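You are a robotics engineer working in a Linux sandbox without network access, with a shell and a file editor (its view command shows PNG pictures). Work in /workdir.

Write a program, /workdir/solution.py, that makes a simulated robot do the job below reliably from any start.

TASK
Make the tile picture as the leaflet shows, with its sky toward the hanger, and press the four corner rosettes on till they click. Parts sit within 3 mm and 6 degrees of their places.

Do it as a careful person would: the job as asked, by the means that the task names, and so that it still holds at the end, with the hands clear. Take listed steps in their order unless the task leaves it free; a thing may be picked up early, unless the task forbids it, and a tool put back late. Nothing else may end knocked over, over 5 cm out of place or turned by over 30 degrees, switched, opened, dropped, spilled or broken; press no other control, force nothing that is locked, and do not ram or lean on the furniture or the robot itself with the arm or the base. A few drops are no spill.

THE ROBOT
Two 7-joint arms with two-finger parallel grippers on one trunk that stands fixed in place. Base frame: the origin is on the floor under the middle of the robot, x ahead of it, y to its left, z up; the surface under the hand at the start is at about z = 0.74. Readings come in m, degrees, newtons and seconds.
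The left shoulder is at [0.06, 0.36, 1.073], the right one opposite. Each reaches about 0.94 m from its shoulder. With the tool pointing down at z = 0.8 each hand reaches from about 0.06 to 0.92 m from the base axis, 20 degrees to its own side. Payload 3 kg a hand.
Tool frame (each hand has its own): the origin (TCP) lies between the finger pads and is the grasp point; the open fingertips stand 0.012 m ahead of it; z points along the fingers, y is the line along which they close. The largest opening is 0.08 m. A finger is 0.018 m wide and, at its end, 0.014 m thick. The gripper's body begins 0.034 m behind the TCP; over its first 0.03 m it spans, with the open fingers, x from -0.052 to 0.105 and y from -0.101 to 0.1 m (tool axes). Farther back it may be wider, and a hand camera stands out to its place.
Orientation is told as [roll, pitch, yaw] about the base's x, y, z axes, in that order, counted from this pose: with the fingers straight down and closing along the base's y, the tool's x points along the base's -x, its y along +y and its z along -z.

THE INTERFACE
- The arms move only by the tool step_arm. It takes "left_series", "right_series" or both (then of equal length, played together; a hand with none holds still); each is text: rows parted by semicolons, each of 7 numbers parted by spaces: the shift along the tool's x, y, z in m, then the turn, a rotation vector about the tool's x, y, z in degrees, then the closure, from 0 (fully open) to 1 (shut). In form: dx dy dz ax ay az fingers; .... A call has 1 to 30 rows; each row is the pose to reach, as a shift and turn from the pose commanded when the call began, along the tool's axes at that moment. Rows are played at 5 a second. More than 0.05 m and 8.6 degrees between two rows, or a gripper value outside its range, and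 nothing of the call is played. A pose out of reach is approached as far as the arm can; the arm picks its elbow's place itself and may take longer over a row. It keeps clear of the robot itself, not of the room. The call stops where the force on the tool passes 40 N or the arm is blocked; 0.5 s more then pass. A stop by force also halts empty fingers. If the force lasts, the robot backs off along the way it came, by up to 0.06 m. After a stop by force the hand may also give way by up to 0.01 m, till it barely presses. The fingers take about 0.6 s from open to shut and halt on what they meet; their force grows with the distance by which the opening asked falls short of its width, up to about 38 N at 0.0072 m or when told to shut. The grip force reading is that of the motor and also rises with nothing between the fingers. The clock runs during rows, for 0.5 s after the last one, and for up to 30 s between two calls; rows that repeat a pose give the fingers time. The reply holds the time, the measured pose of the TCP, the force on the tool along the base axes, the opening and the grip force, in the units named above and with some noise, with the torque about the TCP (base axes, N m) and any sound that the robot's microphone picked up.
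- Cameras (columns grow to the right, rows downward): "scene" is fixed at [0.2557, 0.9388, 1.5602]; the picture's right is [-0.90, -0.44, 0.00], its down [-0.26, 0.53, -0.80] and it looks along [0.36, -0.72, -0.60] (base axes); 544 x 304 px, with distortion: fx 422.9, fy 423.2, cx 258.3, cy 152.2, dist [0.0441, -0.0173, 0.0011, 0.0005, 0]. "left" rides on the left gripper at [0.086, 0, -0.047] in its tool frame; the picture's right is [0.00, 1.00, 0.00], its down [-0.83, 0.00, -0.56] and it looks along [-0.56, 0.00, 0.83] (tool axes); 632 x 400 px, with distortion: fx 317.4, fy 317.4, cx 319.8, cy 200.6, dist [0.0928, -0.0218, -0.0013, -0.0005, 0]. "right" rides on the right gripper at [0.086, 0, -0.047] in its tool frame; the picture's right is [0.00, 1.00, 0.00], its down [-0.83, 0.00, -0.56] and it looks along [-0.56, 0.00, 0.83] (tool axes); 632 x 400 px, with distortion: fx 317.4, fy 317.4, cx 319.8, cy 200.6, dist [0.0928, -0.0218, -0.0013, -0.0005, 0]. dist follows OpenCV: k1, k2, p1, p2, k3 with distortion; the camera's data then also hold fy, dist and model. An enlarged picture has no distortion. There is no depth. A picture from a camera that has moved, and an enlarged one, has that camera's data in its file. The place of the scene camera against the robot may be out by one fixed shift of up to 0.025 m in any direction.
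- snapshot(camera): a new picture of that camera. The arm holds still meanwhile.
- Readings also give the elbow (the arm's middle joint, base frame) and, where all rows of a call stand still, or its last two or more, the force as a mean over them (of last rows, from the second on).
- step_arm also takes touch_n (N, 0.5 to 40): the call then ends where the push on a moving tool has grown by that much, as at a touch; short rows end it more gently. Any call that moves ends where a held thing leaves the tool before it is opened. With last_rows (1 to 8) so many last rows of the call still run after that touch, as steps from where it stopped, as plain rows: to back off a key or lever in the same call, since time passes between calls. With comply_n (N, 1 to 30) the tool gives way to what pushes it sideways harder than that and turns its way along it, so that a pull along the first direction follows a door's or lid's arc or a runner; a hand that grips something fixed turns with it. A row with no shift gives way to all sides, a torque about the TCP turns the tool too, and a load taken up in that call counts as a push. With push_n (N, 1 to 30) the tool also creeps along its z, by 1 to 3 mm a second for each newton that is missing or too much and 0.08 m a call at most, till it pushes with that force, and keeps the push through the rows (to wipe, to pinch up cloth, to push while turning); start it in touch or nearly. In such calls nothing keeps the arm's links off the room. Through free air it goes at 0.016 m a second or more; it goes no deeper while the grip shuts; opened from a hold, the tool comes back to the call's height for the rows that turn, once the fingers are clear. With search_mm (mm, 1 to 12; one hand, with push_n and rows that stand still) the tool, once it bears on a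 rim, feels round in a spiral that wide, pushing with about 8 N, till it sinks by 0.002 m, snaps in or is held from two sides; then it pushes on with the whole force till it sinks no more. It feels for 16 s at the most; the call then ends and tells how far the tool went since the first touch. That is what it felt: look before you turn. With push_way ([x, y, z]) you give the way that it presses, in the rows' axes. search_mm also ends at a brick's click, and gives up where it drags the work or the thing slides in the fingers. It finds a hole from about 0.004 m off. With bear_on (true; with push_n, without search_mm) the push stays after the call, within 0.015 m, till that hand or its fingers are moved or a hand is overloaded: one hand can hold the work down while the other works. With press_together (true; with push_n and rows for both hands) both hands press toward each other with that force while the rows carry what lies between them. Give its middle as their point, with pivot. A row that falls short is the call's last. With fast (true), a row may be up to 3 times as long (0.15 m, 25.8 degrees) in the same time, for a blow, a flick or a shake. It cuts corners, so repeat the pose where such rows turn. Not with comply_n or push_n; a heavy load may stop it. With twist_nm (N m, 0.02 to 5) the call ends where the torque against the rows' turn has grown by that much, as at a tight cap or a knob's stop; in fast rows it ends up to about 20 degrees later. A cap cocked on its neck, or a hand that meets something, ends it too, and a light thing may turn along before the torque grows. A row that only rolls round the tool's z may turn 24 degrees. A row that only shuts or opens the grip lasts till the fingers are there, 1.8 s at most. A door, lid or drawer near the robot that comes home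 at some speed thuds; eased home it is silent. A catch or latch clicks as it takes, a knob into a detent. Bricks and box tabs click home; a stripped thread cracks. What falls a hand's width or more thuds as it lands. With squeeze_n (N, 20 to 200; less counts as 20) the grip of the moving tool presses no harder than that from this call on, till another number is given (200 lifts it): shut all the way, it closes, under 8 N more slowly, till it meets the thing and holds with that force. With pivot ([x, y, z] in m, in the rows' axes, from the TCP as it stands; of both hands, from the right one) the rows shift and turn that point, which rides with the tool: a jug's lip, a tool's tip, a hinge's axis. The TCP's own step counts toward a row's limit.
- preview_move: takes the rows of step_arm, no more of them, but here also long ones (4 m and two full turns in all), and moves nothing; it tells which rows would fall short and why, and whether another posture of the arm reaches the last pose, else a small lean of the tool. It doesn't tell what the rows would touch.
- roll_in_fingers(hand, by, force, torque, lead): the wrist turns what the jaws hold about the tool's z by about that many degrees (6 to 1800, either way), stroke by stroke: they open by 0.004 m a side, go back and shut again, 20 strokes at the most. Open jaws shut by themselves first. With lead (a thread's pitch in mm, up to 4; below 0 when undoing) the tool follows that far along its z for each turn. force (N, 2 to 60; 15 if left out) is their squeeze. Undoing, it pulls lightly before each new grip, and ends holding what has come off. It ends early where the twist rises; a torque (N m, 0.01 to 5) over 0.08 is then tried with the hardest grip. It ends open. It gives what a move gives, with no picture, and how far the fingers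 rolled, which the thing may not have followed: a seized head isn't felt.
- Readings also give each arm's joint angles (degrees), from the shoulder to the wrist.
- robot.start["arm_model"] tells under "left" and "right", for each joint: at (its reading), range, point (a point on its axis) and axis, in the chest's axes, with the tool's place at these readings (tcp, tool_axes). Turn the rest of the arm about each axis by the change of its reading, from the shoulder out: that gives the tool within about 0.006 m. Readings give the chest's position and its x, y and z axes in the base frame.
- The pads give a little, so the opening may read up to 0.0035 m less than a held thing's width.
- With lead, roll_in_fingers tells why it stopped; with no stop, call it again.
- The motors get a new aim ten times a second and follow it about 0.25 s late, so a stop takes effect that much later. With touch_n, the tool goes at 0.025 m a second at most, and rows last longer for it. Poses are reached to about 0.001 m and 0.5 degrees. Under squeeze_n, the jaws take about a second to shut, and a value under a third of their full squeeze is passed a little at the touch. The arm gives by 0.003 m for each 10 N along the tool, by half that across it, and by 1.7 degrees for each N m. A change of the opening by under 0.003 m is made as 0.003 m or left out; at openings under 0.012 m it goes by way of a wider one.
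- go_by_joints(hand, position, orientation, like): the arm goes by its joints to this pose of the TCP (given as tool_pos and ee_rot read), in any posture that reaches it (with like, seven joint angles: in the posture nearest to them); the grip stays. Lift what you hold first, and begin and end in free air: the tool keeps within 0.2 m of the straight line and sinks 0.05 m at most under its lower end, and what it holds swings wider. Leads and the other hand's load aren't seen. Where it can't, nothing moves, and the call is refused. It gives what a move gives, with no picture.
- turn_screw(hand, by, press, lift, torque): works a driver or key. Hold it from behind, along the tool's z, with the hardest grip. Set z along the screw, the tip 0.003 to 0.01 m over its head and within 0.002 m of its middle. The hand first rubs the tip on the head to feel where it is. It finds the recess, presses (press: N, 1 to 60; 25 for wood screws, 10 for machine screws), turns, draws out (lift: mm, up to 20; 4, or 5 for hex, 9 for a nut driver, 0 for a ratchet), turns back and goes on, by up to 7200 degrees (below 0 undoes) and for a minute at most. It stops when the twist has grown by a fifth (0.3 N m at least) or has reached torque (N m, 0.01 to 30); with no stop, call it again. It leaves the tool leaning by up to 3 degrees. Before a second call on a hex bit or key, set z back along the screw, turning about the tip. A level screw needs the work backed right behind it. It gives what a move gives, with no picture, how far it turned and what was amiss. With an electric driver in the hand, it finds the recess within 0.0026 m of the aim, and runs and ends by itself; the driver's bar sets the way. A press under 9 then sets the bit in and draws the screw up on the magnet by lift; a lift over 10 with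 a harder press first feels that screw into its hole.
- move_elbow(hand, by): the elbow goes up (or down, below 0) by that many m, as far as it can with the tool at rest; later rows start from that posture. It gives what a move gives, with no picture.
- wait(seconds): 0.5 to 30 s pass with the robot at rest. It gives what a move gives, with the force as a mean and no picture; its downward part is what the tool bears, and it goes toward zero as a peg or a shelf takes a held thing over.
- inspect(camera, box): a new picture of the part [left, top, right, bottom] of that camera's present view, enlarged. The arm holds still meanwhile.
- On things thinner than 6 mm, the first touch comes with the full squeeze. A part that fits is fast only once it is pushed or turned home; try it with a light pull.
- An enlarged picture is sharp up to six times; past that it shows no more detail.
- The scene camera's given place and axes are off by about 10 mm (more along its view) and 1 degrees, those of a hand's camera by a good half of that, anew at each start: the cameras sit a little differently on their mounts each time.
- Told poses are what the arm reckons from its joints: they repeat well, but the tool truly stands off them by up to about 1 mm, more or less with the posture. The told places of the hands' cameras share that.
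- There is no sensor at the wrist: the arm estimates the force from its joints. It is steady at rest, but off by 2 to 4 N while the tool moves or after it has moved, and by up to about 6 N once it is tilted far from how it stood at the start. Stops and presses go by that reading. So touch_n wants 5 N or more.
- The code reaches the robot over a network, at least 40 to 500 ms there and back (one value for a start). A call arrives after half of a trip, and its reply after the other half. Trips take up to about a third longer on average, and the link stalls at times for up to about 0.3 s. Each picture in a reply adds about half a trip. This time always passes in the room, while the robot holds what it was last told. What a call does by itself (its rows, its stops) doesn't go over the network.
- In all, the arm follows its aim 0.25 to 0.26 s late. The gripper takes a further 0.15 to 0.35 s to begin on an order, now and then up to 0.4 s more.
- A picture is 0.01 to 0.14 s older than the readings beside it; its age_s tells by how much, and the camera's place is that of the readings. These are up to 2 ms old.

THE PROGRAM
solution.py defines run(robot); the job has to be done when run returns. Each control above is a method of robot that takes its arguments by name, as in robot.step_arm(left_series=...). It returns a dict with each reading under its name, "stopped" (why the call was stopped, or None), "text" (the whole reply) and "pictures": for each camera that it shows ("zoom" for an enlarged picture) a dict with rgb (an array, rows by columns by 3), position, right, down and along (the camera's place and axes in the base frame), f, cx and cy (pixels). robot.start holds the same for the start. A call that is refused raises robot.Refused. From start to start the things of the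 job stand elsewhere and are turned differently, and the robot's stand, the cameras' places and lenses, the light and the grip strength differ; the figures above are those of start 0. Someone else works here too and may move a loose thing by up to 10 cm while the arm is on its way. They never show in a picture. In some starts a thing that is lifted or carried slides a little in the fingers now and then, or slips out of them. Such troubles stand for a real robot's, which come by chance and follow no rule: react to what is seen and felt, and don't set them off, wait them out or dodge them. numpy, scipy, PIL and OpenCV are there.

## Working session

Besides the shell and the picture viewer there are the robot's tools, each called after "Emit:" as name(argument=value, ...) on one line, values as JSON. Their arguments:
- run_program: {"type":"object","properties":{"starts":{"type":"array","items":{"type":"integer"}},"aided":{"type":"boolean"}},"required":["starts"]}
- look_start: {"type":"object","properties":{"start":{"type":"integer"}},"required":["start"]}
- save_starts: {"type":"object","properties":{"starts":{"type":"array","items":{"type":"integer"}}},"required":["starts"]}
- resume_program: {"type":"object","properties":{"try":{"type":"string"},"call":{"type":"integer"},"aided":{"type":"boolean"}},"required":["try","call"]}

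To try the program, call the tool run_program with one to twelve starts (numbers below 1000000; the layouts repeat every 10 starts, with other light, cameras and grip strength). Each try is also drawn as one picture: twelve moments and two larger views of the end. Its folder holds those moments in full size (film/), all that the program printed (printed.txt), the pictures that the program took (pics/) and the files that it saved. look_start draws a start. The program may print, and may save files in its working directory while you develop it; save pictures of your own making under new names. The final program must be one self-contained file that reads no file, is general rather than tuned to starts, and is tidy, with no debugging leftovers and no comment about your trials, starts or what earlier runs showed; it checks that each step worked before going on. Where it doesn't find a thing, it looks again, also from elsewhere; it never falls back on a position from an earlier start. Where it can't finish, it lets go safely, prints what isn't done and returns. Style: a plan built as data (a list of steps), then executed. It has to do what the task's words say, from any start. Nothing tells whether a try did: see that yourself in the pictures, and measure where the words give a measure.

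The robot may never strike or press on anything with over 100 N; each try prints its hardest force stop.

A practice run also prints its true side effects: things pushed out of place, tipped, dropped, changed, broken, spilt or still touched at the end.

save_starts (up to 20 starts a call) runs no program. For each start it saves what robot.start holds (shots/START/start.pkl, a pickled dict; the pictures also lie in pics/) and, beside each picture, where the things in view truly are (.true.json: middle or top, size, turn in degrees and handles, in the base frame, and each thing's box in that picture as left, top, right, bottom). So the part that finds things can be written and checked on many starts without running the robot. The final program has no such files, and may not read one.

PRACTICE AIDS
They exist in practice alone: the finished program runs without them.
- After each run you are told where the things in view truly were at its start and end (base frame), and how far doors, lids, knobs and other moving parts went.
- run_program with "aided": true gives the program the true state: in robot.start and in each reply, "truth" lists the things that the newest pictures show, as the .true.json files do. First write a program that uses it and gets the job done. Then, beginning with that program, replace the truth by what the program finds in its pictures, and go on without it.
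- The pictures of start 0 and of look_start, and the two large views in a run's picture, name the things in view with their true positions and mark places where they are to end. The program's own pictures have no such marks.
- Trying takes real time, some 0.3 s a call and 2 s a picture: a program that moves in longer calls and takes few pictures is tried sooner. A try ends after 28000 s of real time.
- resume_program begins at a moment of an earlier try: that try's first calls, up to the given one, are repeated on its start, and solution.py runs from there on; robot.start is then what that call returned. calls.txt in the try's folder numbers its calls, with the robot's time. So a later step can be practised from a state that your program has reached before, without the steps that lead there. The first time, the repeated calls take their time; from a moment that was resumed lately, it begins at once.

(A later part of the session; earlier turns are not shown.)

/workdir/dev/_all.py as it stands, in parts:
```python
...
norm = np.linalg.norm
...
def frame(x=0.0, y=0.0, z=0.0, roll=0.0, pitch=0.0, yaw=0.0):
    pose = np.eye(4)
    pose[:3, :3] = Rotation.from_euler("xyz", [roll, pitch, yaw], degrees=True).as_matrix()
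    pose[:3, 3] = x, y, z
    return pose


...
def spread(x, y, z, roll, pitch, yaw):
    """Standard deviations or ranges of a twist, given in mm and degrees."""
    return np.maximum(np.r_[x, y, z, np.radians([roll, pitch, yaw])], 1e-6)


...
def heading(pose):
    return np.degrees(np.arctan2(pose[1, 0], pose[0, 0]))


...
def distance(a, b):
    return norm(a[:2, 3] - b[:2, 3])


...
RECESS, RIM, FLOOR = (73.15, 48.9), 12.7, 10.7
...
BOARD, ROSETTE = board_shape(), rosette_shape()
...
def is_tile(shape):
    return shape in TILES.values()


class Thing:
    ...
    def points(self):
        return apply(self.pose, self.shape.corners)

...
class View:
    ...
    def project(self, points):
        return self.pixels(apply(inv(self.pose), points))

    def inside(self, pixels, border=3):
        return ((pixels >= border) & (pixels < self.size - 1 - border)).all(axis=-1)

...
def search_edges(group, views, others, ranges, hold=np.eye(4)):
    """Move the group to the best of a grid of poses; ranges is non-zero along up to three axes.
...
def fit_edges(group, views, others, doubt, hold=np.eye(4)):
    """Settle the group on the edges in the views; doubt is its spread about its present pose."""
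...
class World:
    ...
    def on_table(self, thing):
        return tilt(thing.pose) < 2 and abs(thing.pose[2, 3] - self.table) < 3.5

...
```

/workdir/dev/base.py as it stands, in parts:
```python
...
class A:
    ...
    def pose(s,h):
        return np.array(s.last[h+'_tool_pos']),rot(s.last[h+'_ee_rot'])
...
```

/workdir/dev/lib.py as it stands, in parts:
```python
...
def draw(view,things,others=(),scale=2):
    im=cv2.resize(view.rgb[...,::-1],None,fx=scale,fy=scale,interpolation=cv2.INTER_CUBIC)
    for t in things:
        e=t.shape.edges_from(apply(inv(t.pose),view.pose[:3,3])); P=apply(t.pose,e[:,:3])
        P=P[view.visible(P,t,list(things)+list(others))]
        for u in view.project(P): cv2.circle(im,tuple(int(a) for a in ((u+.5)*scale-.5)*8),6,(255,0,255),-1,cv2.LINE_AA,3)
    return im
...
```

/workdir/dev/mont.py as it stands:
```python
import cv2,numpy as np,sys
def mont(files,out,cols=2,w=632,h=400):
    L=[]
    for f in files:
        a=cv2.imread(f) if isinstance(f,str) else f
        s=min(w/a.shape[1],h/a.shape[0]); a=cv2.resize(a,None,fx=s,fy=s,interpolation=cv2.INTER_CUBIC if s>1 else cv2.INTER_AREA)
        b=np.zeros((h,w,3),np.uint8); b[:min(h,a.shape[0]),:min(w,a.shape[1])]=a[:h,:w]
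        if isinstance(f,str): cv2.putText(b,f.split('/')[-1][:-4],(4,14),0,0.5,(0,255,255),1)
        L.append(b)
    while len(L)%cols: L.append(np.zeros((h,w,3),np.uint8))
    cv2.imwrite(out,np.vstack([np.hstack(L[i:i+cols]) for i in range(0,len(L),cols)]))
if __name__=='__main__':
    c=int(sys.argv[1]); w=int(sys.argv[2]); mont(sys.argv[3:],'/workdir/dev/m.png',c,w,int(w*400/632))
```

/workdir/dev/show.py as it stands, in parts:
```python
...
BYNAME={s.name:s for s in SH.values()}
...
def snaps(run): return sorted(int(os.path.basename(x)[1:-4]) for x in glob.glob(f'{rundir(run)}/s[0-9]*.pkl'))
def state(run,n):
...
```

View /workdir/dev/m.png

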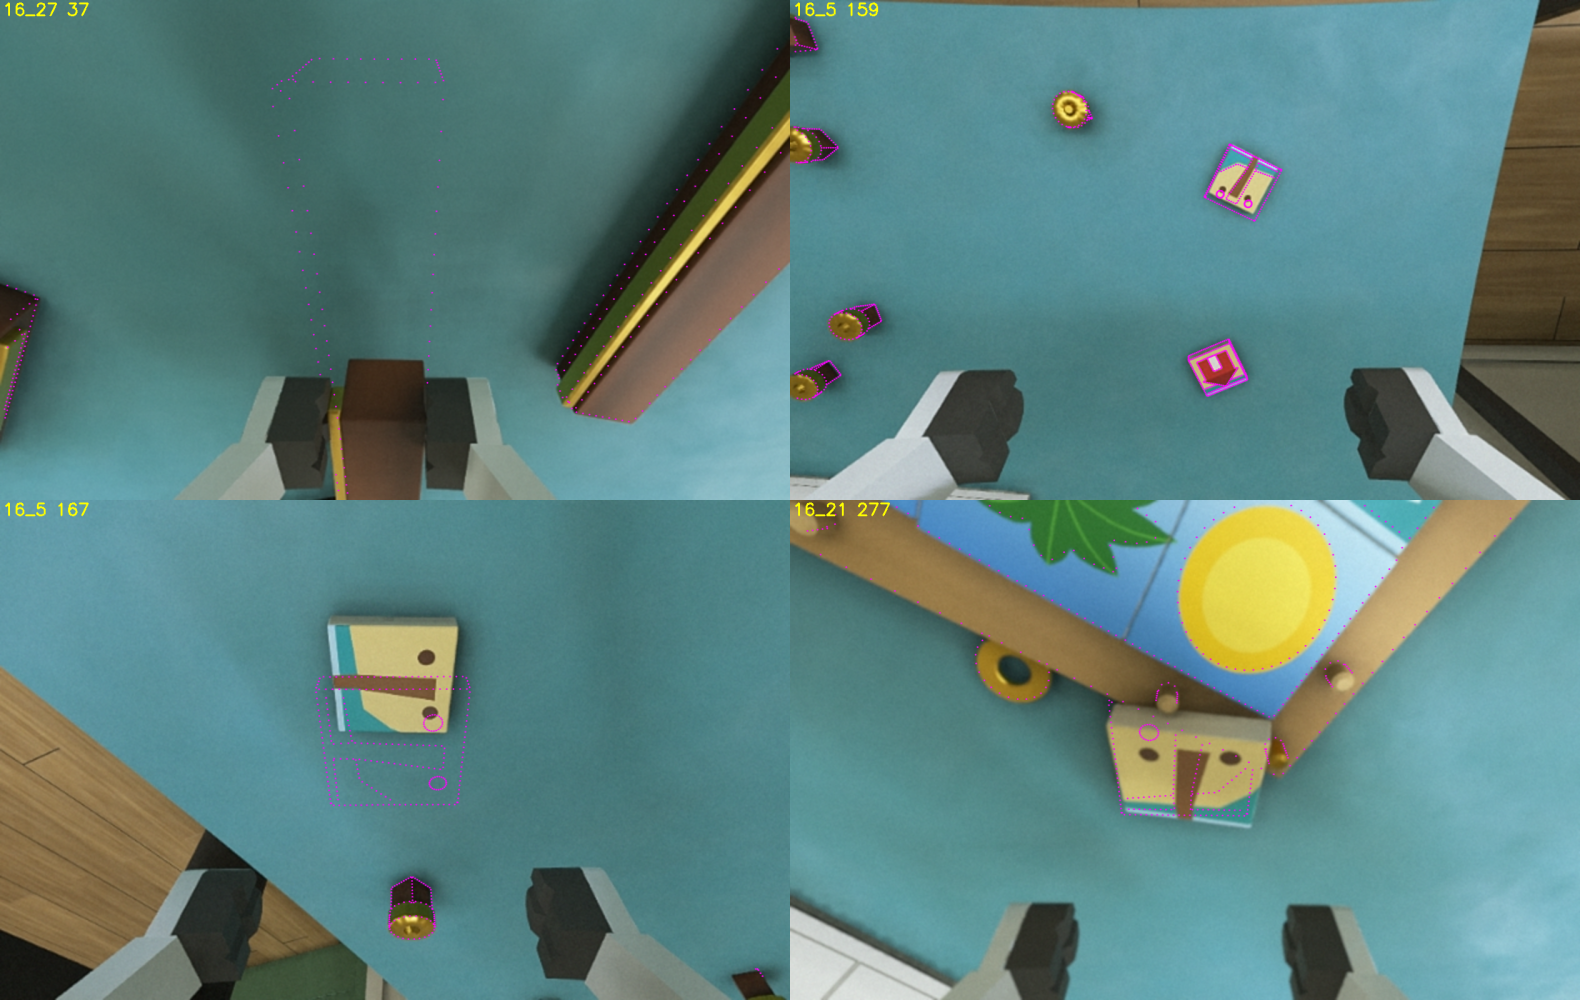

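```bash
cd /workdir/runs; f(){ cut -c1-${1:-230} | sed 's/J \[[^]]*\]//'; }; echo == 11; grep "^< take_stock" 016_start11/log.txt | tail -1 | sed 's/.*missing//' | cut -c1-1500; grep TRUTH 016_start11/log.txt | grep roset | tail -8;  echo == 7; grep -B34 -m1 "did not go down" 016_start7/log.txt | f 200; echo == 14; grep -B16 -m1 "taken anew" 016_start14/log.txt | f 200
```

```text
== 11
', [], [('board', [712.2, -74.0, 740.8, 0.0, -0.1, -69.1]), ('sun tile', [717.9, -19.4, 751.4, 0.0, -0.1, -68.8]), ('palm tile', [734.9, -64.4, 751.5, 0.0, -0.1, -69.2]), ('cloud tile', [752.3, -109.8, 751.6, 0.0, -0.1, -69.2]), ('boat tile', [672.9, -36.4, 751.4, 0.0, -0.1, -69.1]), ('trunk tile', [689.9, -81.3, 751.5, 0.0, -0.1, -69.1]), ('hut tile', [707.0, -126.2, 751.6, 0.0, -0.1, -69.0]), ('long rail', [767.6, -52.8, 753.5, 0.0, -0.1, -69.3]), ('long rail', [657.4, -95.0, 753.5, -0.0, 0.1, 111.0]), ('short rail', [682.6, 3.9, 753.3, -0.1, -0.0, 20.7]), ('short rail', [741.9, -151.8, 753.7, 0.1, 0.0, -159.2]), ('rosette', [737.7, 24.0, 753.3, 0.0, -0.1, -69.4]), ('rosette', [796.6, -130.2, 753.7, -0.1, -0.0, 19.0]), ('rosette', [628.2, -17.1, 753.3, 0.1, 0.0, -159.1]), ('rosette', [1011.0, -219.3, 740.1, 0.0, 0.0, 88.6]), ('leaflet', [943.9, -47.2, 740.1, 0.0, 0.0, -2.9])]) 1.5s
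  TRUTH {'name': 'corner rosette', 'centre': [0.649, 0.127, 0.756], 'yaw': -59.0, 'tilt': 0, 'foot_top_z': [0.74, 0.771]}
  TRUTH {'name': 'corner rosette', 'centre': [0.796, -0.13, 0.796], 'yaw': -157.0, 'tilt': 0, 'foot_top_z': [0.78, 0.811]}
  TRUTH {'name': 'corner rosette', 'centre': [0.797, -0.13, 0.769], 'yaw': -159.0, 'tilt': 0, 'foot_top_z': [0.753, 0.784]}
  TRUTH {'name': 'corner rosette', 'centre': [0.542, 0.33, 0.756], 'yaw': 110.0, 'tilt': 180, 'foot_top_z': [0.74, 0.771]}
  TRUTH {'name': 'corner rosette', 'centre': [0.685, 0.248, 0.756], 'yaw': -80.0, 'tilt': 0, 'foot_top_z': [0.74, 0.771]}
  TRUTH {'name': 'corner rosette', 'centre': [0.626, -0.017, 0.794], 'yaw': 110.0, 'tilt': 1, 'foot_top_z': [0.778, 0.81]}
  TRUTH {'name': 'corner rosette', 'centre': [0.629, -0.016, 0.797], 'yaw': 111.0, 'tilt': 2, 'foot_top_z': [0.78, 0.813]}
  TRUTH {'name': 'corner rosette', 'centre': [0.628, -0.017, 0.769], 'yaw': 111.0, 'tilt': 0, 'foot_top_z': [0.753, 0.784]}
== 7
< confirm board True [0.81, 0.41] [695.2, -164.5, 740.5, 0.1, 0.0, 38.5]
   #263 675.2 r 3  [777.0, -132.9, 798.2] [0.2, 0.0, 128.5] F [1.1, 0.6, -2.2] gap 22.1  
   #264 677.8 r 8 {'touch_n': 9} [777.1, -132.9, 785.9] [0.2, 0.0, 129.0] F [0.4, 0.7, -0.1] gap 22.1  
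   #265 679.3 r 3  [775.7, -134.6, 785.8] [0.2, 0.0, 129.0] F [0.6, 1.0, -1.4] gap 22.1  
   #266 682.1 r 9 {'push_n': 8, 'comply_n': 2.2666666666666666, 'push_way': [0.0008434153293176436, -0.0017497697410076905, 0.9999981134764383]} [776.0, -133.2, 782.4] [0.4, -0.5, 128.8] F [-0.7, 0.2,
   #267 683.7 r 3  [774.8, -134.2, 797.3] [0.5, -0.8, 128.9] F [-0.8, 1.2, -3.3] gap 22.1  
   #268 685.6 r 4  [775.0, -134.1, 803.5] [0.1, -0.1, 128.9] F [0.0, 0.6, -2.4] gap 22.1  
   #269 snapshot {'camera': 'right'}
  TRUTH {'name': 'short frame rail', 'centre': [0.76, -0.115, 0.79], 'yaw': -51.0, 'tilt': 0, 'foot_top_z': [0.781, 0.799]}
< measure_hold ([-1.53, -0.33, 0.56, 0.04, 0.02, 0.4], 0.74) 0.1s
< confirm board True [0.8, 0.41] [695.0, -164.3, 740.7, 0.1, 0.0, 38.4]
   #270 688.6 r 3  [776.6, -133.1, 798.3] [0.1, -0.1, 128.9] F [1.2, 0.7, -1.7] gap 22.1  
   #271 691.3 r 8 {'touch_n': 9} [776.3, -132.9, 786.5] [0.1, -0.1, 128.9] F [-0.8, -0.6, -1.7] gap 22.1  
   #272 692.9 r 3  [774.7, -133.6, 786.4] [0.1, -0.1, 128.9] F [-1.9, 0.3, -2.1] gap 22.1  
   #273 695.7 r 9 {'push_n': 8, 'comply_n': 2.2666666666666666, 'push_way': [0.0017682116745614922, -0.0011752246857346892, 0.9999977461346662]} [775.1, -132.8, 781.3] [0.1, 0.6, 128.7] F [-2.0, 0.7, 
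   #274 697.3 r 3  [774.7, -133.8, 798.0] [0.1, 0.3, 128.7] F [-0.9, 0.5, -2.0] gap 22.1  
   #275 699.1 r 4  [774.9, -134.8, 803.0] [0.0, -0.2, 128.7] F [-0.2, -0.4, -2.0] gap 22.1  
   #276 snapshot {'camera': 'right'}
< measure_hold ([-1.47, -0.37, 0.35, 0.07, 0.03, 0.62], 0.7) 0.1s
< confirm board True [0.82, 0.41] [694.9, -164.6, 740.7, 0.1, 0.1, 38.4]
   #277 702.5 r 3  [777.2, -134.0, 797.2] [0.1, -0.2, 128.7] F [0.8, -0.8, 0.3] gap 22.1  
   #278 705.1 r 8 {'touch_n': 9} [777.2, -134.4, 786.0] [0.1, -0.2, 128.7] F [-1.5, -0.1, -2.0] gap 22.1  
   #279 706.7 r 3  [775.6, -135.0, 785.9] [0.0, -0.2, 128.7] F [-1.0, 0.2, -1.0] gap 22.1  
   #280 709.5 r 9 {'push_n': 8, 'comply_n': 2.2666666666666666, 'push_way': [0.002263544694303245, -0.0019497671666404137, 0.9999955373767491]} [775.9, -135.2, 783.1] [-0.4, -0.4, 128.7] F [-1.5, 0.4,
   #281 711.1 r 3  [774.8, -135.3, 797.1] [0.0, -0.4, 128.7] F [1.1, 0.6, -2.4] gap 22.1  
   #282 713.0 r 4  [774.4, -134.9, 801.9] [0.0, -0.4, 129.2] F [-1.0, -0.2, -2.9] gap 22.1  
   #283 snapshot {'camera': 'right'}
< measure_hold ([-1.44, -0.37, 0.31, 0.08, 0.04, 0.53], 0.7) 0.1s
< confirm board True [0.81, 0.41] [695.1, -164.6, 740.6, 0.0, -0.0, 38.4]
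   #284 716.0 r 3  [776.1, -132.5, 797.3] [0.0, -0.4, 129.2] F [-0.5, -1.0, -0.7] gap 22.1  
   #285 718.6 r 8 {'touch_n': 9} [776.6, -131.6, 786.2] [0.1, 0.1, 129.2] F [0.2, 1.5, -0.3] gap 22.1  
   #286 720.1 r 3  [775.5, -133.2, 786.3] [0.1, 0.1, 129.1] F [-0.2, 1.7, -1.3] gap 22.1  
   #287 722.9 r 9 {'push_n': 8, 'comply_n': 2.2666666666666666, 'push_way': [0.00032245932515435156, -0.0014238050098598143, 0.9999989343990712]} [774.9, -132.7, 781.3] [0.7, 1.2, 128.9] F [-0.5, 0.3,
   #288 724.5 r 3  [774.0, -133.7, 797.1] [0.9, 0.8, 128.9] F [0.5, 1.2, -1.7] gap 22.1  
!! TROUBLE seat the right rail did not go down into its place
== 14
> seat right
   #92 248.4 r 20  [700.4, -165.1, 793.1] [0.2, -0.4, 83.2] F [-0.2, 1.1, -0.8] gap 47.2  
   #93 249.7 r 3  [697.0, -185.1, 794.0] [0.0, -0.2, 93.6] F [0.3, 1.8, 0.3] gap 47.2  
   #94 snapshot {'camera': 'right'}
  TRUTH {'name': 'palm tile', 'centre': [0.696, -0.172, 0.783], 'yaw': 93.0, 'tilt': 0, 'foot_top_z': [0.778, 0.788]}
< measure_hold ([0.73, 0.57, -0.49, -0.1, -0.04, 0.13], 0.78) 0.2s
< confirm board True [0.77, 0.48] [721.0, -169.0, 740.0, 0.0, -0.2, 93.8]
> set_down [755.0, -321.1, 740.0, 0.0, 0.0, 90.0]
   #95 253.9 r 11  [755.9, -333.7, 779.7] [-0.2, 0.2, 90.5] F [-1.0, -0.2, 1.5] gap 47.2  
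   #96 snapshot {'camera': 'right'}
  TRUTH {'name': 'palm tile', 'centre': [0.755, -0.321, 0.769], 'yaw': 90.0, 'tilt': 0, 'foot_top_z': [0.764, 0.774]}
< measure_hold ([0.35, 0.57, -0.28, -0.14, -0.07, 0.18], 0.86) 0.2s
   #97 255.6 r 3  [756.3, -333.5, 763.5] [-0.2, 0.2, 90.5] F [-1.4, -0.7, 1.9] gap 47.2  
   #98 257.6 r 7 {'touch_n': 8} [756.3, -333.4, 755.5] [-0.3, 0.1, 90.0] F [-0.9, 0.0, 3.6] gap 47.2  
   #99 259.1 r 3  [756.0, -333.5, 754.8] [-0.3, 0.1, 90.0] F [-1.3, 0.4, 1.2] gap 57.2  
   #100 260.6 r 4  [755.6, -333.9, 799.1] [-0.3, 0.2, 90.0] F [-1.8, -1.5, -0.3] gap 57.2  
!! TROUBLE seat the palm tile has to be taken anew
```

```bash
cd /workdir/runs; f(){ cut -c1-${1:-230} | sed 's/J \[[^]]*\]//'; }; echo == 20; grep -B60 -m1 "did not go down" 016_start20/log.txt | grep "push_n\|touch_n\|<\|>" | f 220; echo == 25; grep "sits.*rosette" 016_start25/log.txt; grep -B8 -m1 "met something" 016_start25/log.txt | f; echo; grep -h "sits.*rosette" 016_*/log.txt | awk '{print $6,$7,$8,$9,$10,$11,$12}' | tr '\n' ' '
```

```text
== 20
< confirm board True [0.86, 0.72] [699.1, -73.7, 738.9, -0.0, -0.0, 99.1]
< sits ('top left rosette', True, 0.88, [0.8, 0.13, 0.0], 1.1, 0.0) 0.0s
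> advance ======== top right rosette
> take rosette
< confirm rosette True [0.57, 0.83] [766.9, 251.0, 742.1, 0.2, -0.1, -116.8]
   #261 555.5 l 8 {'touch_n': 10} [767.2, 251.4, 773.5] [-0.1, -0.2, -56.5] F [0.7, -1.1, 2.9] gap 45.9  
< take ('rosette', 'left', [0.0, 0.1, 31.7, 0.0, -0.0, 60.0], 27.599999999999998) 1.3s
> seat left
< measure_hold ([-2.54, 0.23, 2.66, -0.0, 0.0, 1.07], 0.7) 0.1s
< confirm board True [0.74, 0.0] [699.8, -73.8, 741.0, -0.2, -0.2, 98.9]
< measure_hold ([-2.71, 0.24, 2.85, 0.03, 0.0, 0.98], 0.72) 0.1s
< confirm board True [0.76, 0.0] [699.6, -73.6, 740.9, -0.1, -0.2, 98.9]
   #269 569.9 l 7 {'touch_n': 9} [628.1, 0.8, 800.2] [-0.1, 0.0, 159.7] F [0.1, 0.1, 2.8] gap 27.6  
   #271 573.8 l 9 {'push_n': 8, 'comply_n': 2.2666666666666666, 'push_way': [0.0012755731002190571, 0.0031564000222261846, 0.9999942050092918]} [630.6, -2.4, 795.6] [-1.1, 0.5, 159.8] F [-2.7, 1.9, 7.7] gap 27.6 J [18, 4
< measure_hold ([-2.4, 0.2, 3.25, -0.03, -3.89, 0.93], 0.76) 0.1s
< confirm board True [0.77, 0.0] [699.8, -73.7, 740.9, 0.0, -0.1, 98.9]
   #276 580.0 l 7 {'touch_n': 9} [627.5, 0.4, 801.8] [-0.1, 3.8, 159.7] F [-1.1, -1.3, 1.0] gap 27.6  
   #278 584.0 l 9 {'push_n': 8, 'comply_n': 2.2666666666666666, 'push_way': [-0.0647164008293291, 0.0017906674270344533, 0.997902089873482]} [630.5, -1.8, 795.3] [-0.4, 4.1, 160.3] F [-2.1, -0.1, 6.8] gap 27.6 J [18, 44,
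< measure_hold ([-2.3, 0.16, 3.59, -0.11, -8.24, 0.96], 0.74) 0.1s
< confirm board True [0.75, 0.0] [699.8, -73.9, 740.7, 0.1, -0.0, 99.0]
< measure_hold ([-2.54, 0.15, 3.86, -0.14, -8.23, 0.72], 0.73) 0.1s
< confirm board True [0.75, 0.0] [699.7, -73.9, 740.8, 0.1, 0.0, 99.0]
   #285 592.1 l 7 {'touch_n': 9} [628.3, 0.6, 804.0] [0.0, 8.3, 159.8] F [-1.1, -1.4, 1.8] gap 27.6  ["stopped in row 7 (left hand): the force on the tool changed by as much as was asked
< measure_hold ([-2.52, 0.13, 3.8, -0.17, -8.23, 0.79], 0.73) 0.1s
< confirm board True [0.76, 0.0] [699.8, -73.6, 740.8, 0.1, -0.0, 99.0]
   #290 598.4 l 7 {'touch_n': 9} [627.0, 1.4, 801.3] [-0.2, 7.9, 159.7] F [-0.3, -0.7, 0.6] gap 27.6  
   #292 602.3 l 9 {'push_n': 8, 'comply_n': 2.2666666666666666, 'push_way': [-0.1396755816391589, 0.0019162676193929234, 0.9901954654572871]} [629.4, -1.5, 795.7] [-0.2, 7.9, 159.7] F [-2.1, 0.3, 7.4] gap 27.6 J [18, 42,
== 25
< sits ('top left rosette', True, 0.87, [-0.01, 0.12, 0.0], -0.4, 0.0) 0.0s
< sits ('top right rosette', True, 0.95, [-0.42, 0.06, 0.0], -1.3, 0.0) 0.0s
< sits ('bottom left rosette', True, 0.98, [-0.49, 1.01, -0.0], -0.4, 0.0) 0.0s
< sits ('bottom right rosette', True, 0.95, [-0.43, -0.7, 0.0], -2.9, 0.0) 0.0s
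> take trunk tile
   #163 419.1 r 16  [620.0, -530.7, 1028.8] [0.3, 0.0, -0.1] F [0.5, -0.5, 0.0] gap 53.0  
   #164 423.5 l 19  [652.0, 472.4, 811.3] [0.0, 0.1, -116.6] F [-0.9, -0.4, 1.0] gap 65.7  
   #165 snapshot {'camera': 'left'}
< confirm trunk tile True [0.95, 0.83] [652.2, 473.2, 740.3, -0.1, 0.1, 63.4]
   #166 425.9 l 4  [651.8, 473.6, 766.6] [-0.1, 0.1, -116.5] F [-0.9, 1.0, 0.2] gap 65.7  
   #167 427.9 l 6 {'touch_n': 10} [652.2, 473.0, 761.8] [-0.3, 0.1, -116.4] F [1.8, 0.7, 1.2] gap 65.7  ["stopped in row 6 (left hand): the force on the tool changed by as much as was asked; the co
   #168 429.3 l 4  [652.1, 474.0, 812.1] [0.7, -0.4, -116.9] F [-1.3, 1.2, -0.9] gap 65.7  
!! TROUBLE take the fingers met something over the trunk tile

True, 0.91, [0.65, -0.13, 0.0], -0.3, 0.0) True, 0.83, [-0.6, 0.05, -0.0], -1.9, 0.0) True, 0.79, [0.09, 0.66, 0.0], 0.0, 0.0) True, 0.89, [0.72, 0.24, 0.0], 1.7, 0.0) True, 0.84, [-0.29, -0.52, 0.0], -0.8, 0.0) True, 0.82, [0.29, 0.56, 0.0], 0.9, 0.0) True, 0.87, [-0.5, -0.02, 0.0], 0.9, 0.0) True, 0.85, [0.53, 0.18, 0.0], -2.0, 0.0) True, 0.86, [-0.85, -0.59, -0.0], -1.2, 0.0) True, 0.87, [-0.07, 0.59, -0.0], -1.1, 0.0) True, 0.9, [-0.68, 0.5, 0.0], 0.4, 0.0) True, 0.83, [0.19, -0.54, 0.0], 1.4, 0.0) True, 0.91, [-0.65, 0.08, -0.0], -0.4, 0.0) True, 0.87, [0.26, 0.16, 0.0], -1.1, 0.0) True, 0.84, [-0.38, 0.46, -0.0], -0.1, 0.0) True, 0.88, [0.8, 0.13, 0.0], 1.1, 0.0) False, 0.48, [4.63, 4.66, 0.02], 3.5, 0.1) False, 0.56, [1.38, 2.58, 0.2], 4.0, 0.3) True, 0.87, [0.04, -0.72, 0.0], 0.9, 0.0) True, 0.9, [0.78, 0.71, 0.0], 0.2, 0.0) True, 0.89, [-0.65, -0.17, 0.0], -1.3, 0.0) True, 0.91, [0.23, 0.73, 0.0], -0.9, 0.0) True, 0.94, [-0.71, 0.28, 0.0], -2.3, 0.0) True, 0.91, [0.07, 1.62, -0.0], -2.8, 0.0) True, 0.94, [-0.91, 0.28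, 0.0], 1.0, 0.0) True, 0.92, [0.44, -0.02, 0.0], 1.2, 0.0) True, 0.95, [-0.93, 0.16, -0.0], -2.2, 0.0) True, 0.95, [0.69, 0.53, 0.0], 1.3, 0.0) True, 0.9, [-0.55, 0.9, -0.0], 1.5, 0.0) True, 0.87, [-0.01, 0.12, 0.0], -0.4, 0.0) True, 0.95, [-0.42, 0.06, 0.0], -1.3, 0.0) True, 0.98, [-0.49, 1.01, -0.0], -0.4, 0.0) True, 0.95, [-0.43, -0.7, 0.0], -2.9, 0.0) True, 0.77, [0.38, -0.72, 0.0], 0.1, 0.0) True, 0.9, [-0.02, 0.09, 0.0], -0.3, 0.0) True, 0.95, [0.77, 0.63, 0.0], 0.1, 0.0) True, 0.86, [-0.41, 0.68, 0.0], 0.2, 0.0) 
```

```bash
cd /workdir/dev; export OMP_NUM_THREADS=1 OPENBLAS_NUM_THREADS=1; cat refine.py r_tile.py collect.py; grep -A14 "advance ======== top right rosette" ../runs/016_start20/log.txt | grep "TRUTH\|snap\|<" | head -8; grep -A32 "advance ======== bottom right rosette" ../runs/016_start25/log.txt | grep "TRUTH\|snap\|<\|push_n" | cut -c1-250
```

```text
from show import *
import copy, functools
S=pickle.load(open('c1.pkl','rb'))+pickle.load(open('c2.pkl','rb'))
for f in glob.glob('c[3-9].pkl'): S+=pickle.load(open(f,'rb'))
@functools.lru_cache(200)
def getview(run,n):
    v=state(run,n)[0]; v.riders=v.riders[:1]; return v
def measure(v,shape,pose,oth,E,width):
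    """E: local edges (n,6). returns idx, offset, weight, jac(pose local), pull(local)"""
    t=Thing(shape,pose); pts=apply(pose,E[:,:3]); base=apply(pose,E[:,6:9])
    vis=v.visible(base,t,oth); idx=np.flatnonzero(vis)
    fake=Shape('f',0); fake.edges=E[idx,:6]; fake.solids=[shape.corners]; r=v.riders; v.riders=[]
    e=Edges(v,[Thing(fake,pose)],[],int(2*width+1)); v.riders=r
    if e.count!=len(idx) or not e.count: return None
    off,st=e.peaks(width); w=e.weight*st/(1+(2*off/width)**2)
    return idx,off,w,e.jacobian@adjoint(pose),e.jacobian[:,:3]@pose[:3,:3]
def solve(samples,basis,K,prior,iters=6):
    th=np.zeros(K); poses=[s[4].copy() for s in samples]
    for it in range(iters):
        H=np.diag(prior**-2.); g=-th/prior**2; back=[]; rms=[]
        for k,(run,n,name,held,p0,oth) in enumerate(samples):
            v=getview(run,n); shape=BYNAME[name]; eye=apply(inv(poses[k]),v.pose[:3,3])
            E0=shape.edges_from(eye); B=basis(shape,E0,eye); E=np.c_[E0[:,:3]+B@th,E0[:,3:],E0[:,:3]]
            m=measure(v,shape,poses[k],[Thing(BYNAME[a],b) for a,b in oth],E,(2.5,2,1.5,1.2,1.2,1.2,1.2,1.2)[it])
            if m is None: back.append(None); continue
            idx,off,w,J,pull=m; A=np.einsum('ni,nik->nk',pull,B[idx]); w=w/0.5**2/4
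            d=spread(3,3,1.,.3,.3,4) if not held else spread(3,3,1.5,.5,1.5,3)
            Hp=J.T*w@J+np.diag(d**-2.); gp=J.T@(w*off)+to_twist(inv(poses[k])@p0)/d**2; C=J.T*w@A
            X=np.linalg.solve(Hp,np.c_[C,gp]); H+=A.T*w@A-C.T@X[:,:-1]; g+=A.T@(w*off)-C.T@X[:,-1]; back.append(X); rms.append(np.sqrt((w*off**2).sum()/w.sum()))
        dth=np.linalg.solve(H,g); th+=dth
        for k,X in enumerate(back):
            if X is not None: poses[k]=poses[k]@from_twist(X[:,-1]-X[:,:-1]@dth)
        print(it,np.mean(rms).round(3),abs(dth).max().round(2))
    return th,np.sqrt(np.diag(inv(H))),poses
from refine import *
names=['top crease out','top sil out','bottom out','bottom dz','vert out']; slots={}
for n,layers in ART.items():
    for li,(c,o) in enumerate(layers):
        if c not in('haze','sky','zenith'):
            o=np.asarray(o,float); slots[n+' tile',li]=(len(names),o,c)
            names+= [f'{n}{li}{k}' for k in range(4 if len(o)==24 else 2*len(o))]
K=len(names); cache={}
def artbasis(shape):
    E=shape.edges; B=np.zeros((len(E),3,K))
    for i,e in enumerate(E):
        if abs(e[2]-10)>1e-6: continue
        best=None
        for (n,li),(k,o,c) in slots.items():
            if n!=shape.name: continue
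            for j in range(len(o)):
                a,b=o[j],o[(j+1)%len(o)]; t=np.clip((e[:2]-a)@(b-a)/norm(b-a)**2,0,1); d=norm(a+t*(b-a)-e[:2])
                if best is None or d<best[0]: best=d,k,o,j,t
        _,k,o,j,t=best
        if len(o)==24:
            u=(e[:2]-o.mean(0))/((o.max(0)-o.min(0))/2); B[i,0,k]=B[i,1,k+1]=1; B[i,0,k+2]=u[0]; B[i,1,k+3]=u[1]
        else:
            for jj,wt in((j,1-t),((j+1)%len(o),t)):
                for ax in(0,1):
                    if abs(o[jj,ax])<23.9: B[i,ax,k+2*jj+ax]=wt
    return B
def basis(shape,E,eye):
    if shape not in cache: cache[shape]=artbasis(shape)
    B=cache[shape].copy(); box=abs(E[:,2]-10)>1e-6
    out=np.where(abs(E[:,:2])>23.8,np.sign(E[:,:2]),0)*(1-abs(E[:,3:5])); vert=box&(abs(E[:,5])>.5)
    top=box&~vert&(E[:,2]>9); bot=box&~vert&(E[:,2]<1); facing=(out*(eye[:2]-E[:,:2])).sum(1)>0
    B[top&facing,:2,0]=out[top&facing]; B[top&~facing,:2,1]=out[top&~facing]; B[bot,:2,2]=out[bot]; B[bot,2,3]=1; B[vert,:2,4]=out[vert]
    return B
T=[s for s in S if 'tile' in s[2]]
prior=np.full(K,0.6); prior[1]=0.02
th,sd,poses=solve(T,basis,K,prior,7)
print([(n,round(a,2),round(b,2)) for n,a,b in zip(names[:5],th.tolist(),sd.tolist())])
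for (n,li),(k,o,c) in slots.items():
    if len(o)==24: print(n,c,'oval',(np.r_[o.mean(0),(o.max(0)-o.min(0))/2]+th[k:k+4]).round(1).tolist(),th[k:k+4].round(1))
    else: print(n,c,[tuple(x) for x in (o+th[k:k+2*len(o)].reshape(-1,2)).round(1).tolist()],abs(th[k:k+2*len(o)]).max().round(1))
for s,p in zip(T,poses):
    if s[3]: print(s[0],s[1],s[2],P(p)[3:5],end='; ')
# collect well-fitted (shape, view, pose, occluders) samples
from show import *
out=[]
for run in sys.argv[2:]:
    for n in snaps(run):
        if n<31: continue
        v,w,held,tool,h=state(run,n)
        if v.pose[2,3]>1020: continue
        if held: v.riders=v.riders[:1]
        oth=w.things+([held] if held else [])
        if w.board is not None and v.inside(v.project(w.board.points())).mean()>0.15:
            g=w.assembly; st=g[0].pose
            shift_group(g,w.flat(st)); s,c=settle(g,[v],oth,6,LYING,False)
            if s<0.55: continue
        for t in oth:
            if norm(t.pose[:3,3]-v.pose[:3,3])>270 or v.inside(v.project(t.points())).mean()<0.2: continue
            if t is held: search_edges([t],[v],oth,spread(3,0,3,0,0,0),h['hold'])
            elif t is not w.board: search_edges([t],[v],oth,spread(4,4,0,0,0,4))
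            s,cnt=fit_edges([t],[v],oth,spread(3,3,1,.5,.5,4))
            if s>0.62 and cnt>50: out.append((run,n,t.shape.name,t is held,t.pose,[(o.shape.name,o.pose) for o in oth if o is not t]))
pickle.dump(out,open(sys.argv[1],'wb'))
from collections import Counter; print(Counter((o[2],o[3]) for o in out))
   #259 snapshot {'camera': 'left'}
< confirm rosette True [0.57, 0.83] [766.9, 251.0, 742.1, 0.2, -0.1, -116.8]
< take ('rosette', 'left', [0.0, 0.1, 31.7, 0.0, -0.0, 60.0], 27.599999999999998) 1.3s
   #265 snapshot {'camera': 'left'}
  TRUTH {'name': 'corner rosette', 'centre': [0.626, -0.001, 0.792], 'yaw': 98.0, 'tilt': 0, 'foot_top_z': [0.777, 0.808]}
   #307 snapshot {'camera': 'left'}
< measure_hold ([0.73, 0.1, 1.23, -0.17, -11.28, 1.58], 0.78) 0.1s
< confirm board True [0.77, 0.0] [699.7, -73.9, 740.8, 0.2, 0.1, 99.0]
   #402 snapshot {'camera': 'left'}
< confirm rosette True [0.63, 0.87] [850.7, 44.8, 740.6, 0.1, 0.1, -155.6]
< take ('rosette', 'left', [1.5, -2.7, 29.4, 0.0, -21.0, 120.0], 27.400000000000002) 1.5s
   #407 snapshot {'camera': 'left'}
  TRUTH {'name': 'corner rosette', 'centre': [0.77, 0.068, 0.779], 'yaw': 119.0, 'tilt': 0, 'foot_top_z': [0.764, 0.795]}
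< measure_hold ([-0.8, 0.19, 0.88, -0.01, 0.0, 0.58], 0.77) 0.1s
   #413 snapshot {'camera': 'left'}
  TRUTH {'name': 'corner rosette', 'centre': [0.77, 0.068, 0.756], 'yaw': 120.0, 'tilt': 0, 'foot_top_z': [0.74, 0.771]}
< confirm rosette True [0.74, 0.84] [770.1, 67.3, 740.0, 0.2, 0.0, -149.5]
< take ('rosette', 'left', [-0.0, -0.7, 31.7, 0.0, -0.0, 90.0], 27.400000000000002) 0.7s
   #419 snapshot {'camera': 'left'}
```

```bash
cd /workdir/dev; export OMP_NUM_THREADS=1 OPENBLAS_NUM_THREADS=1; sed -n '/#419 snap/,/sits/p' ../runs/016_start25/log.txt | cut -c1-210 | sed "s/'comply.*}//"; cat > crop.py <<'E'
from show import *
def crop(run,n,name,r=90,fit=True,S=4,over=True):
    v,w,held,tool,h=state(run,n)
    t=held or min([t for t in w.things if t.shape.name==name],key=lambda t:distance(t.pose,tool))
    v.riders=v.riders[:1]
    if fit:
        search_edges([t],[v],[],spread(3,0,3,0,0,0) if held else spread(4,4,0,0,0,4),h['hold'] if held else np.eye(4)); s=fit_edges([t],[v],[] if held else w.things,spread(4,1,1.5,.3,.3,4))
    im=draw(v,[t] if over else [],scale=S); u=v.project(t.middle)*S
    return cv2.getRectSubPix(im,(2*r*S,2*r*S),tuple(u.tolist()))
if __name__=='__main__':
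    ims=[crop('16_20',259,'rosette',45),crop('16_20',265,'rosette',90),crop('16_25',419,'rosette',90),crop('16_20',259,'rosette',45,over=False),crop('16_20',265,'rosette',90,over=False),crop('16_25',419,'rosette',90,over=False)]
    mont(ims,'m.png',3,520,520)
E
python3 crop.py
```

```text
   #419 snapshot {'camera': 'left'}
  TRUTH {'name': 'corner rosette', 'centre': [0.599, -0.027, 0.793], 'yaw': -10.0, 'tilt': 0, 'foot_top_z': [0.777, 0.809]}
< measure_hold ([-1.5, 0.16, 1.26, -0.02, -0.0, 0.79], 0.79) 0.1s
< confirm board True [0.77, 0.0] [672.6, -100.2, 740.5, 0.1, 0.1, 170.9]
   #420 981.9 l 3  [600.1, -26.1, 808.3] [0.3, 0.0, 171.8] F [-0.1, -0.8, 0.9] gap 27.4 J [30, 40, 5, 100, -4, 39, -149] 
   #421 983.9 l 7 {'touch_n': 9} [599.5, -25.9, 798.0] [0.3, 0.0, 171.8] F [-0.5, 0.0, 1.4] gap 27.4 J [32, 41, 3, 100, -3, 38, -150] 
   #422 985.5 l 5  [601.2, -29.0, 797.6] [0.2, -0.3, 171.8] F [-5.1, 3.2, 1.8] gap 27.4 J [32, 42, 3, 98, -3, 39, -150] 
   #423 987.9 l 9 {'push_n': 8,  [600.8, -29.2, 786.7] [-0.6, -0.1, 172.0] F [-3.8, 2.4, 5.6] gap 2
   #424 991.3 l 14 {'push_n': 30.0,  [600.9, -28.5, 782.7] [0.6, -0.2, 171.7] F [-3.2, 0.7, 29.1] gap 27.4 J [31, 44
   #425 993.8 l 3  [601.2, -28.1, 782.9] [0.6, -0.2, 171.7] F [1.5, 0.3, 0.5] gap 33.4 J [31, 43, 4, 98, -4, 37, -150] 
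   #426 995.2 l 4  [597.0, -26.2, 796.0] [0.1, -1.0, 171.7] F [0.3, 1.5, 0.3] gap 33.4 J [31, 42, 4, 99, -4, 39, -150] 
   #427 997.9 l 10  [661.3, -98.6, 895.6] [-0.2, 11.8, 171.8] F [1.3, -0.5, 0.1] gap 33.4 J [36, 43, 2, 83, -10, 43, -143] 
   #428 snapshot {'camera': 'left'}
  TRUTH {'name': 'corner rosette', 'centre': [0.601, -0.028, 0.769], 'yaw': -15.0, 'tilt': 0, 'foot_top_z': [0.753, 0.784]}
< confirm board True [0.86, 0.67] [672.3, -100.3, 739.9, 0.2, -0.1, 170.6]
< sits ('bottom right rosette', True, 0.95, [-0.43, -0.7, 0.0], -2.9, 0.0) 0.0s
```

View /workdir/dev/m.png

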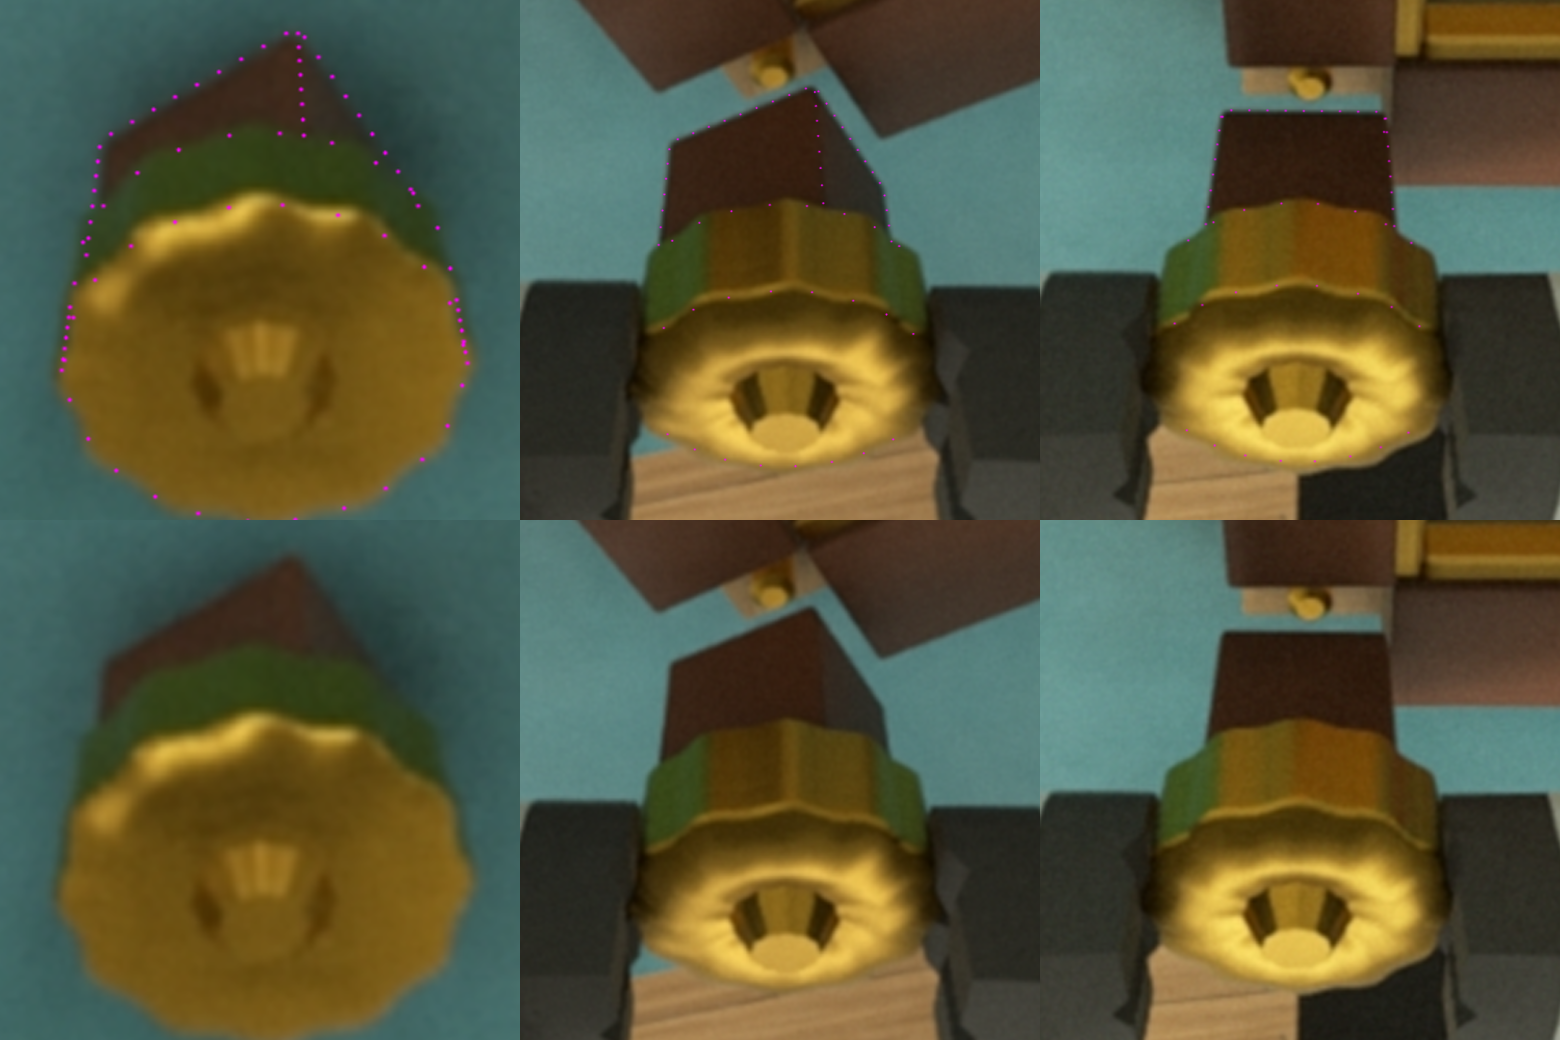

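```bash
cd /workdir/dev; export OMP_NUM_THREADS=1 OPENBLAS_NUM_THREADS=1; cat > collect2.py <<'E'
# samples of rails / rosettes: (run,n,name,kind,pose,others)
from show import *
out=[]
for run in sys.argv[2:]:
    for n in snaps(run):
        if n<29: continue
        v,w,held,tool,h=state(run,n)
        if v.pose[2,3]>1000: continue
        if held: v.riders=v.riders[:1]
        oth=w.things+([held] if held else [])
        for t in oth:
            if t.shape is BOARD or is_tile(t.shape): continue
            if norm(t.pose[:3,3]-v.pose[:3,3])>215 or v.inside(v.project(t.points())).mean()<0.4: continue
            kind='held' if t is held else 'table' if w.on_table(t) else 'seated'
            if kind=='seated' and t not in w.seated.values(): continue
            if t is held: search_edges([t],[v],oth,spread(3,0,3,0,0,0),h['hold']); s,cnt=fit_edges([t],[v],oth,spread(3,3,1,.3,.3,4))
            else:
                t.pose=frame(*t.pose[:2,3],w.table+(RIM if kind=='seated' else 0),yaw=heading(t.pose))
                search_edges([t],[v],oth,spread(4,4,0,0,0,4)); s,cnt=fit_edges([t],[v],oth,spread(3,3,.05,.05,.05,4))
            if s>0.5 and cnt>30: out.append((run,n,t.shape.name,kind,t.pose,[(o.shape.name,o.pose) for o in oth if o is not t and distance(o.pose,t.pose)<220]))
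pickle.dump(out,open(sys.argv[1],'wb'))
from collections import Counter; print(Counter((o[2],o[3]) for o in out))
E
(python3 collect2.py d1.pkl 14_1 14_3 14_4 14_8 14_9 16_7 16_11 > o0.txt 2>&1 &); python3 collect2.py d2.pkl 16_14 16_16 16_18 16_20 16_22 16_23 16_25; sleep 5; cat o0.txt; python3 - <<'E'
from crop import *
S=pickle.load(open('d2.pkl','rb')); ims=[]
for kind,nm,k in (('held','short rail',0),('held','long rail',3),('table','short rail',5),('held','short rail',7)):
    s=[x for x in S if x[2]==nm and x[3]==kind][k]; v=state(s[0],s[1])[0]; v.riders=v.riders[:1]
    ims.append(draw(v,[Thing(BYNAME[nm],s[4])],scale=2)[:,232:1032])
mont(ims,'m.png',2,800,800)
E
```

```text
Counter({('long rail', 'seated'): 113, ('rosette', 'table'): 97, ('short rail', 'seated'): 67, ('rosette', 'held'): 53, ('short rail', 'table'): 28, ('long rail', 'table'): 21, ('long rail', 'held'): 18, ('short rail', 'held'): 17, ('rosette', 'seated'): 1})
Counter({('long rail', 'seated'): 98, ('rosette', 'table'): 79, ('short rail', 'seated'): 52, ('rosette', 'held'): 44, ('short rail', 'table'): 28, ('long rail', 'table'): 25, ('short rail', 'held'): 25, ('long rail', 'held'): 17, ('rosette', 'seated'): 1})
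```

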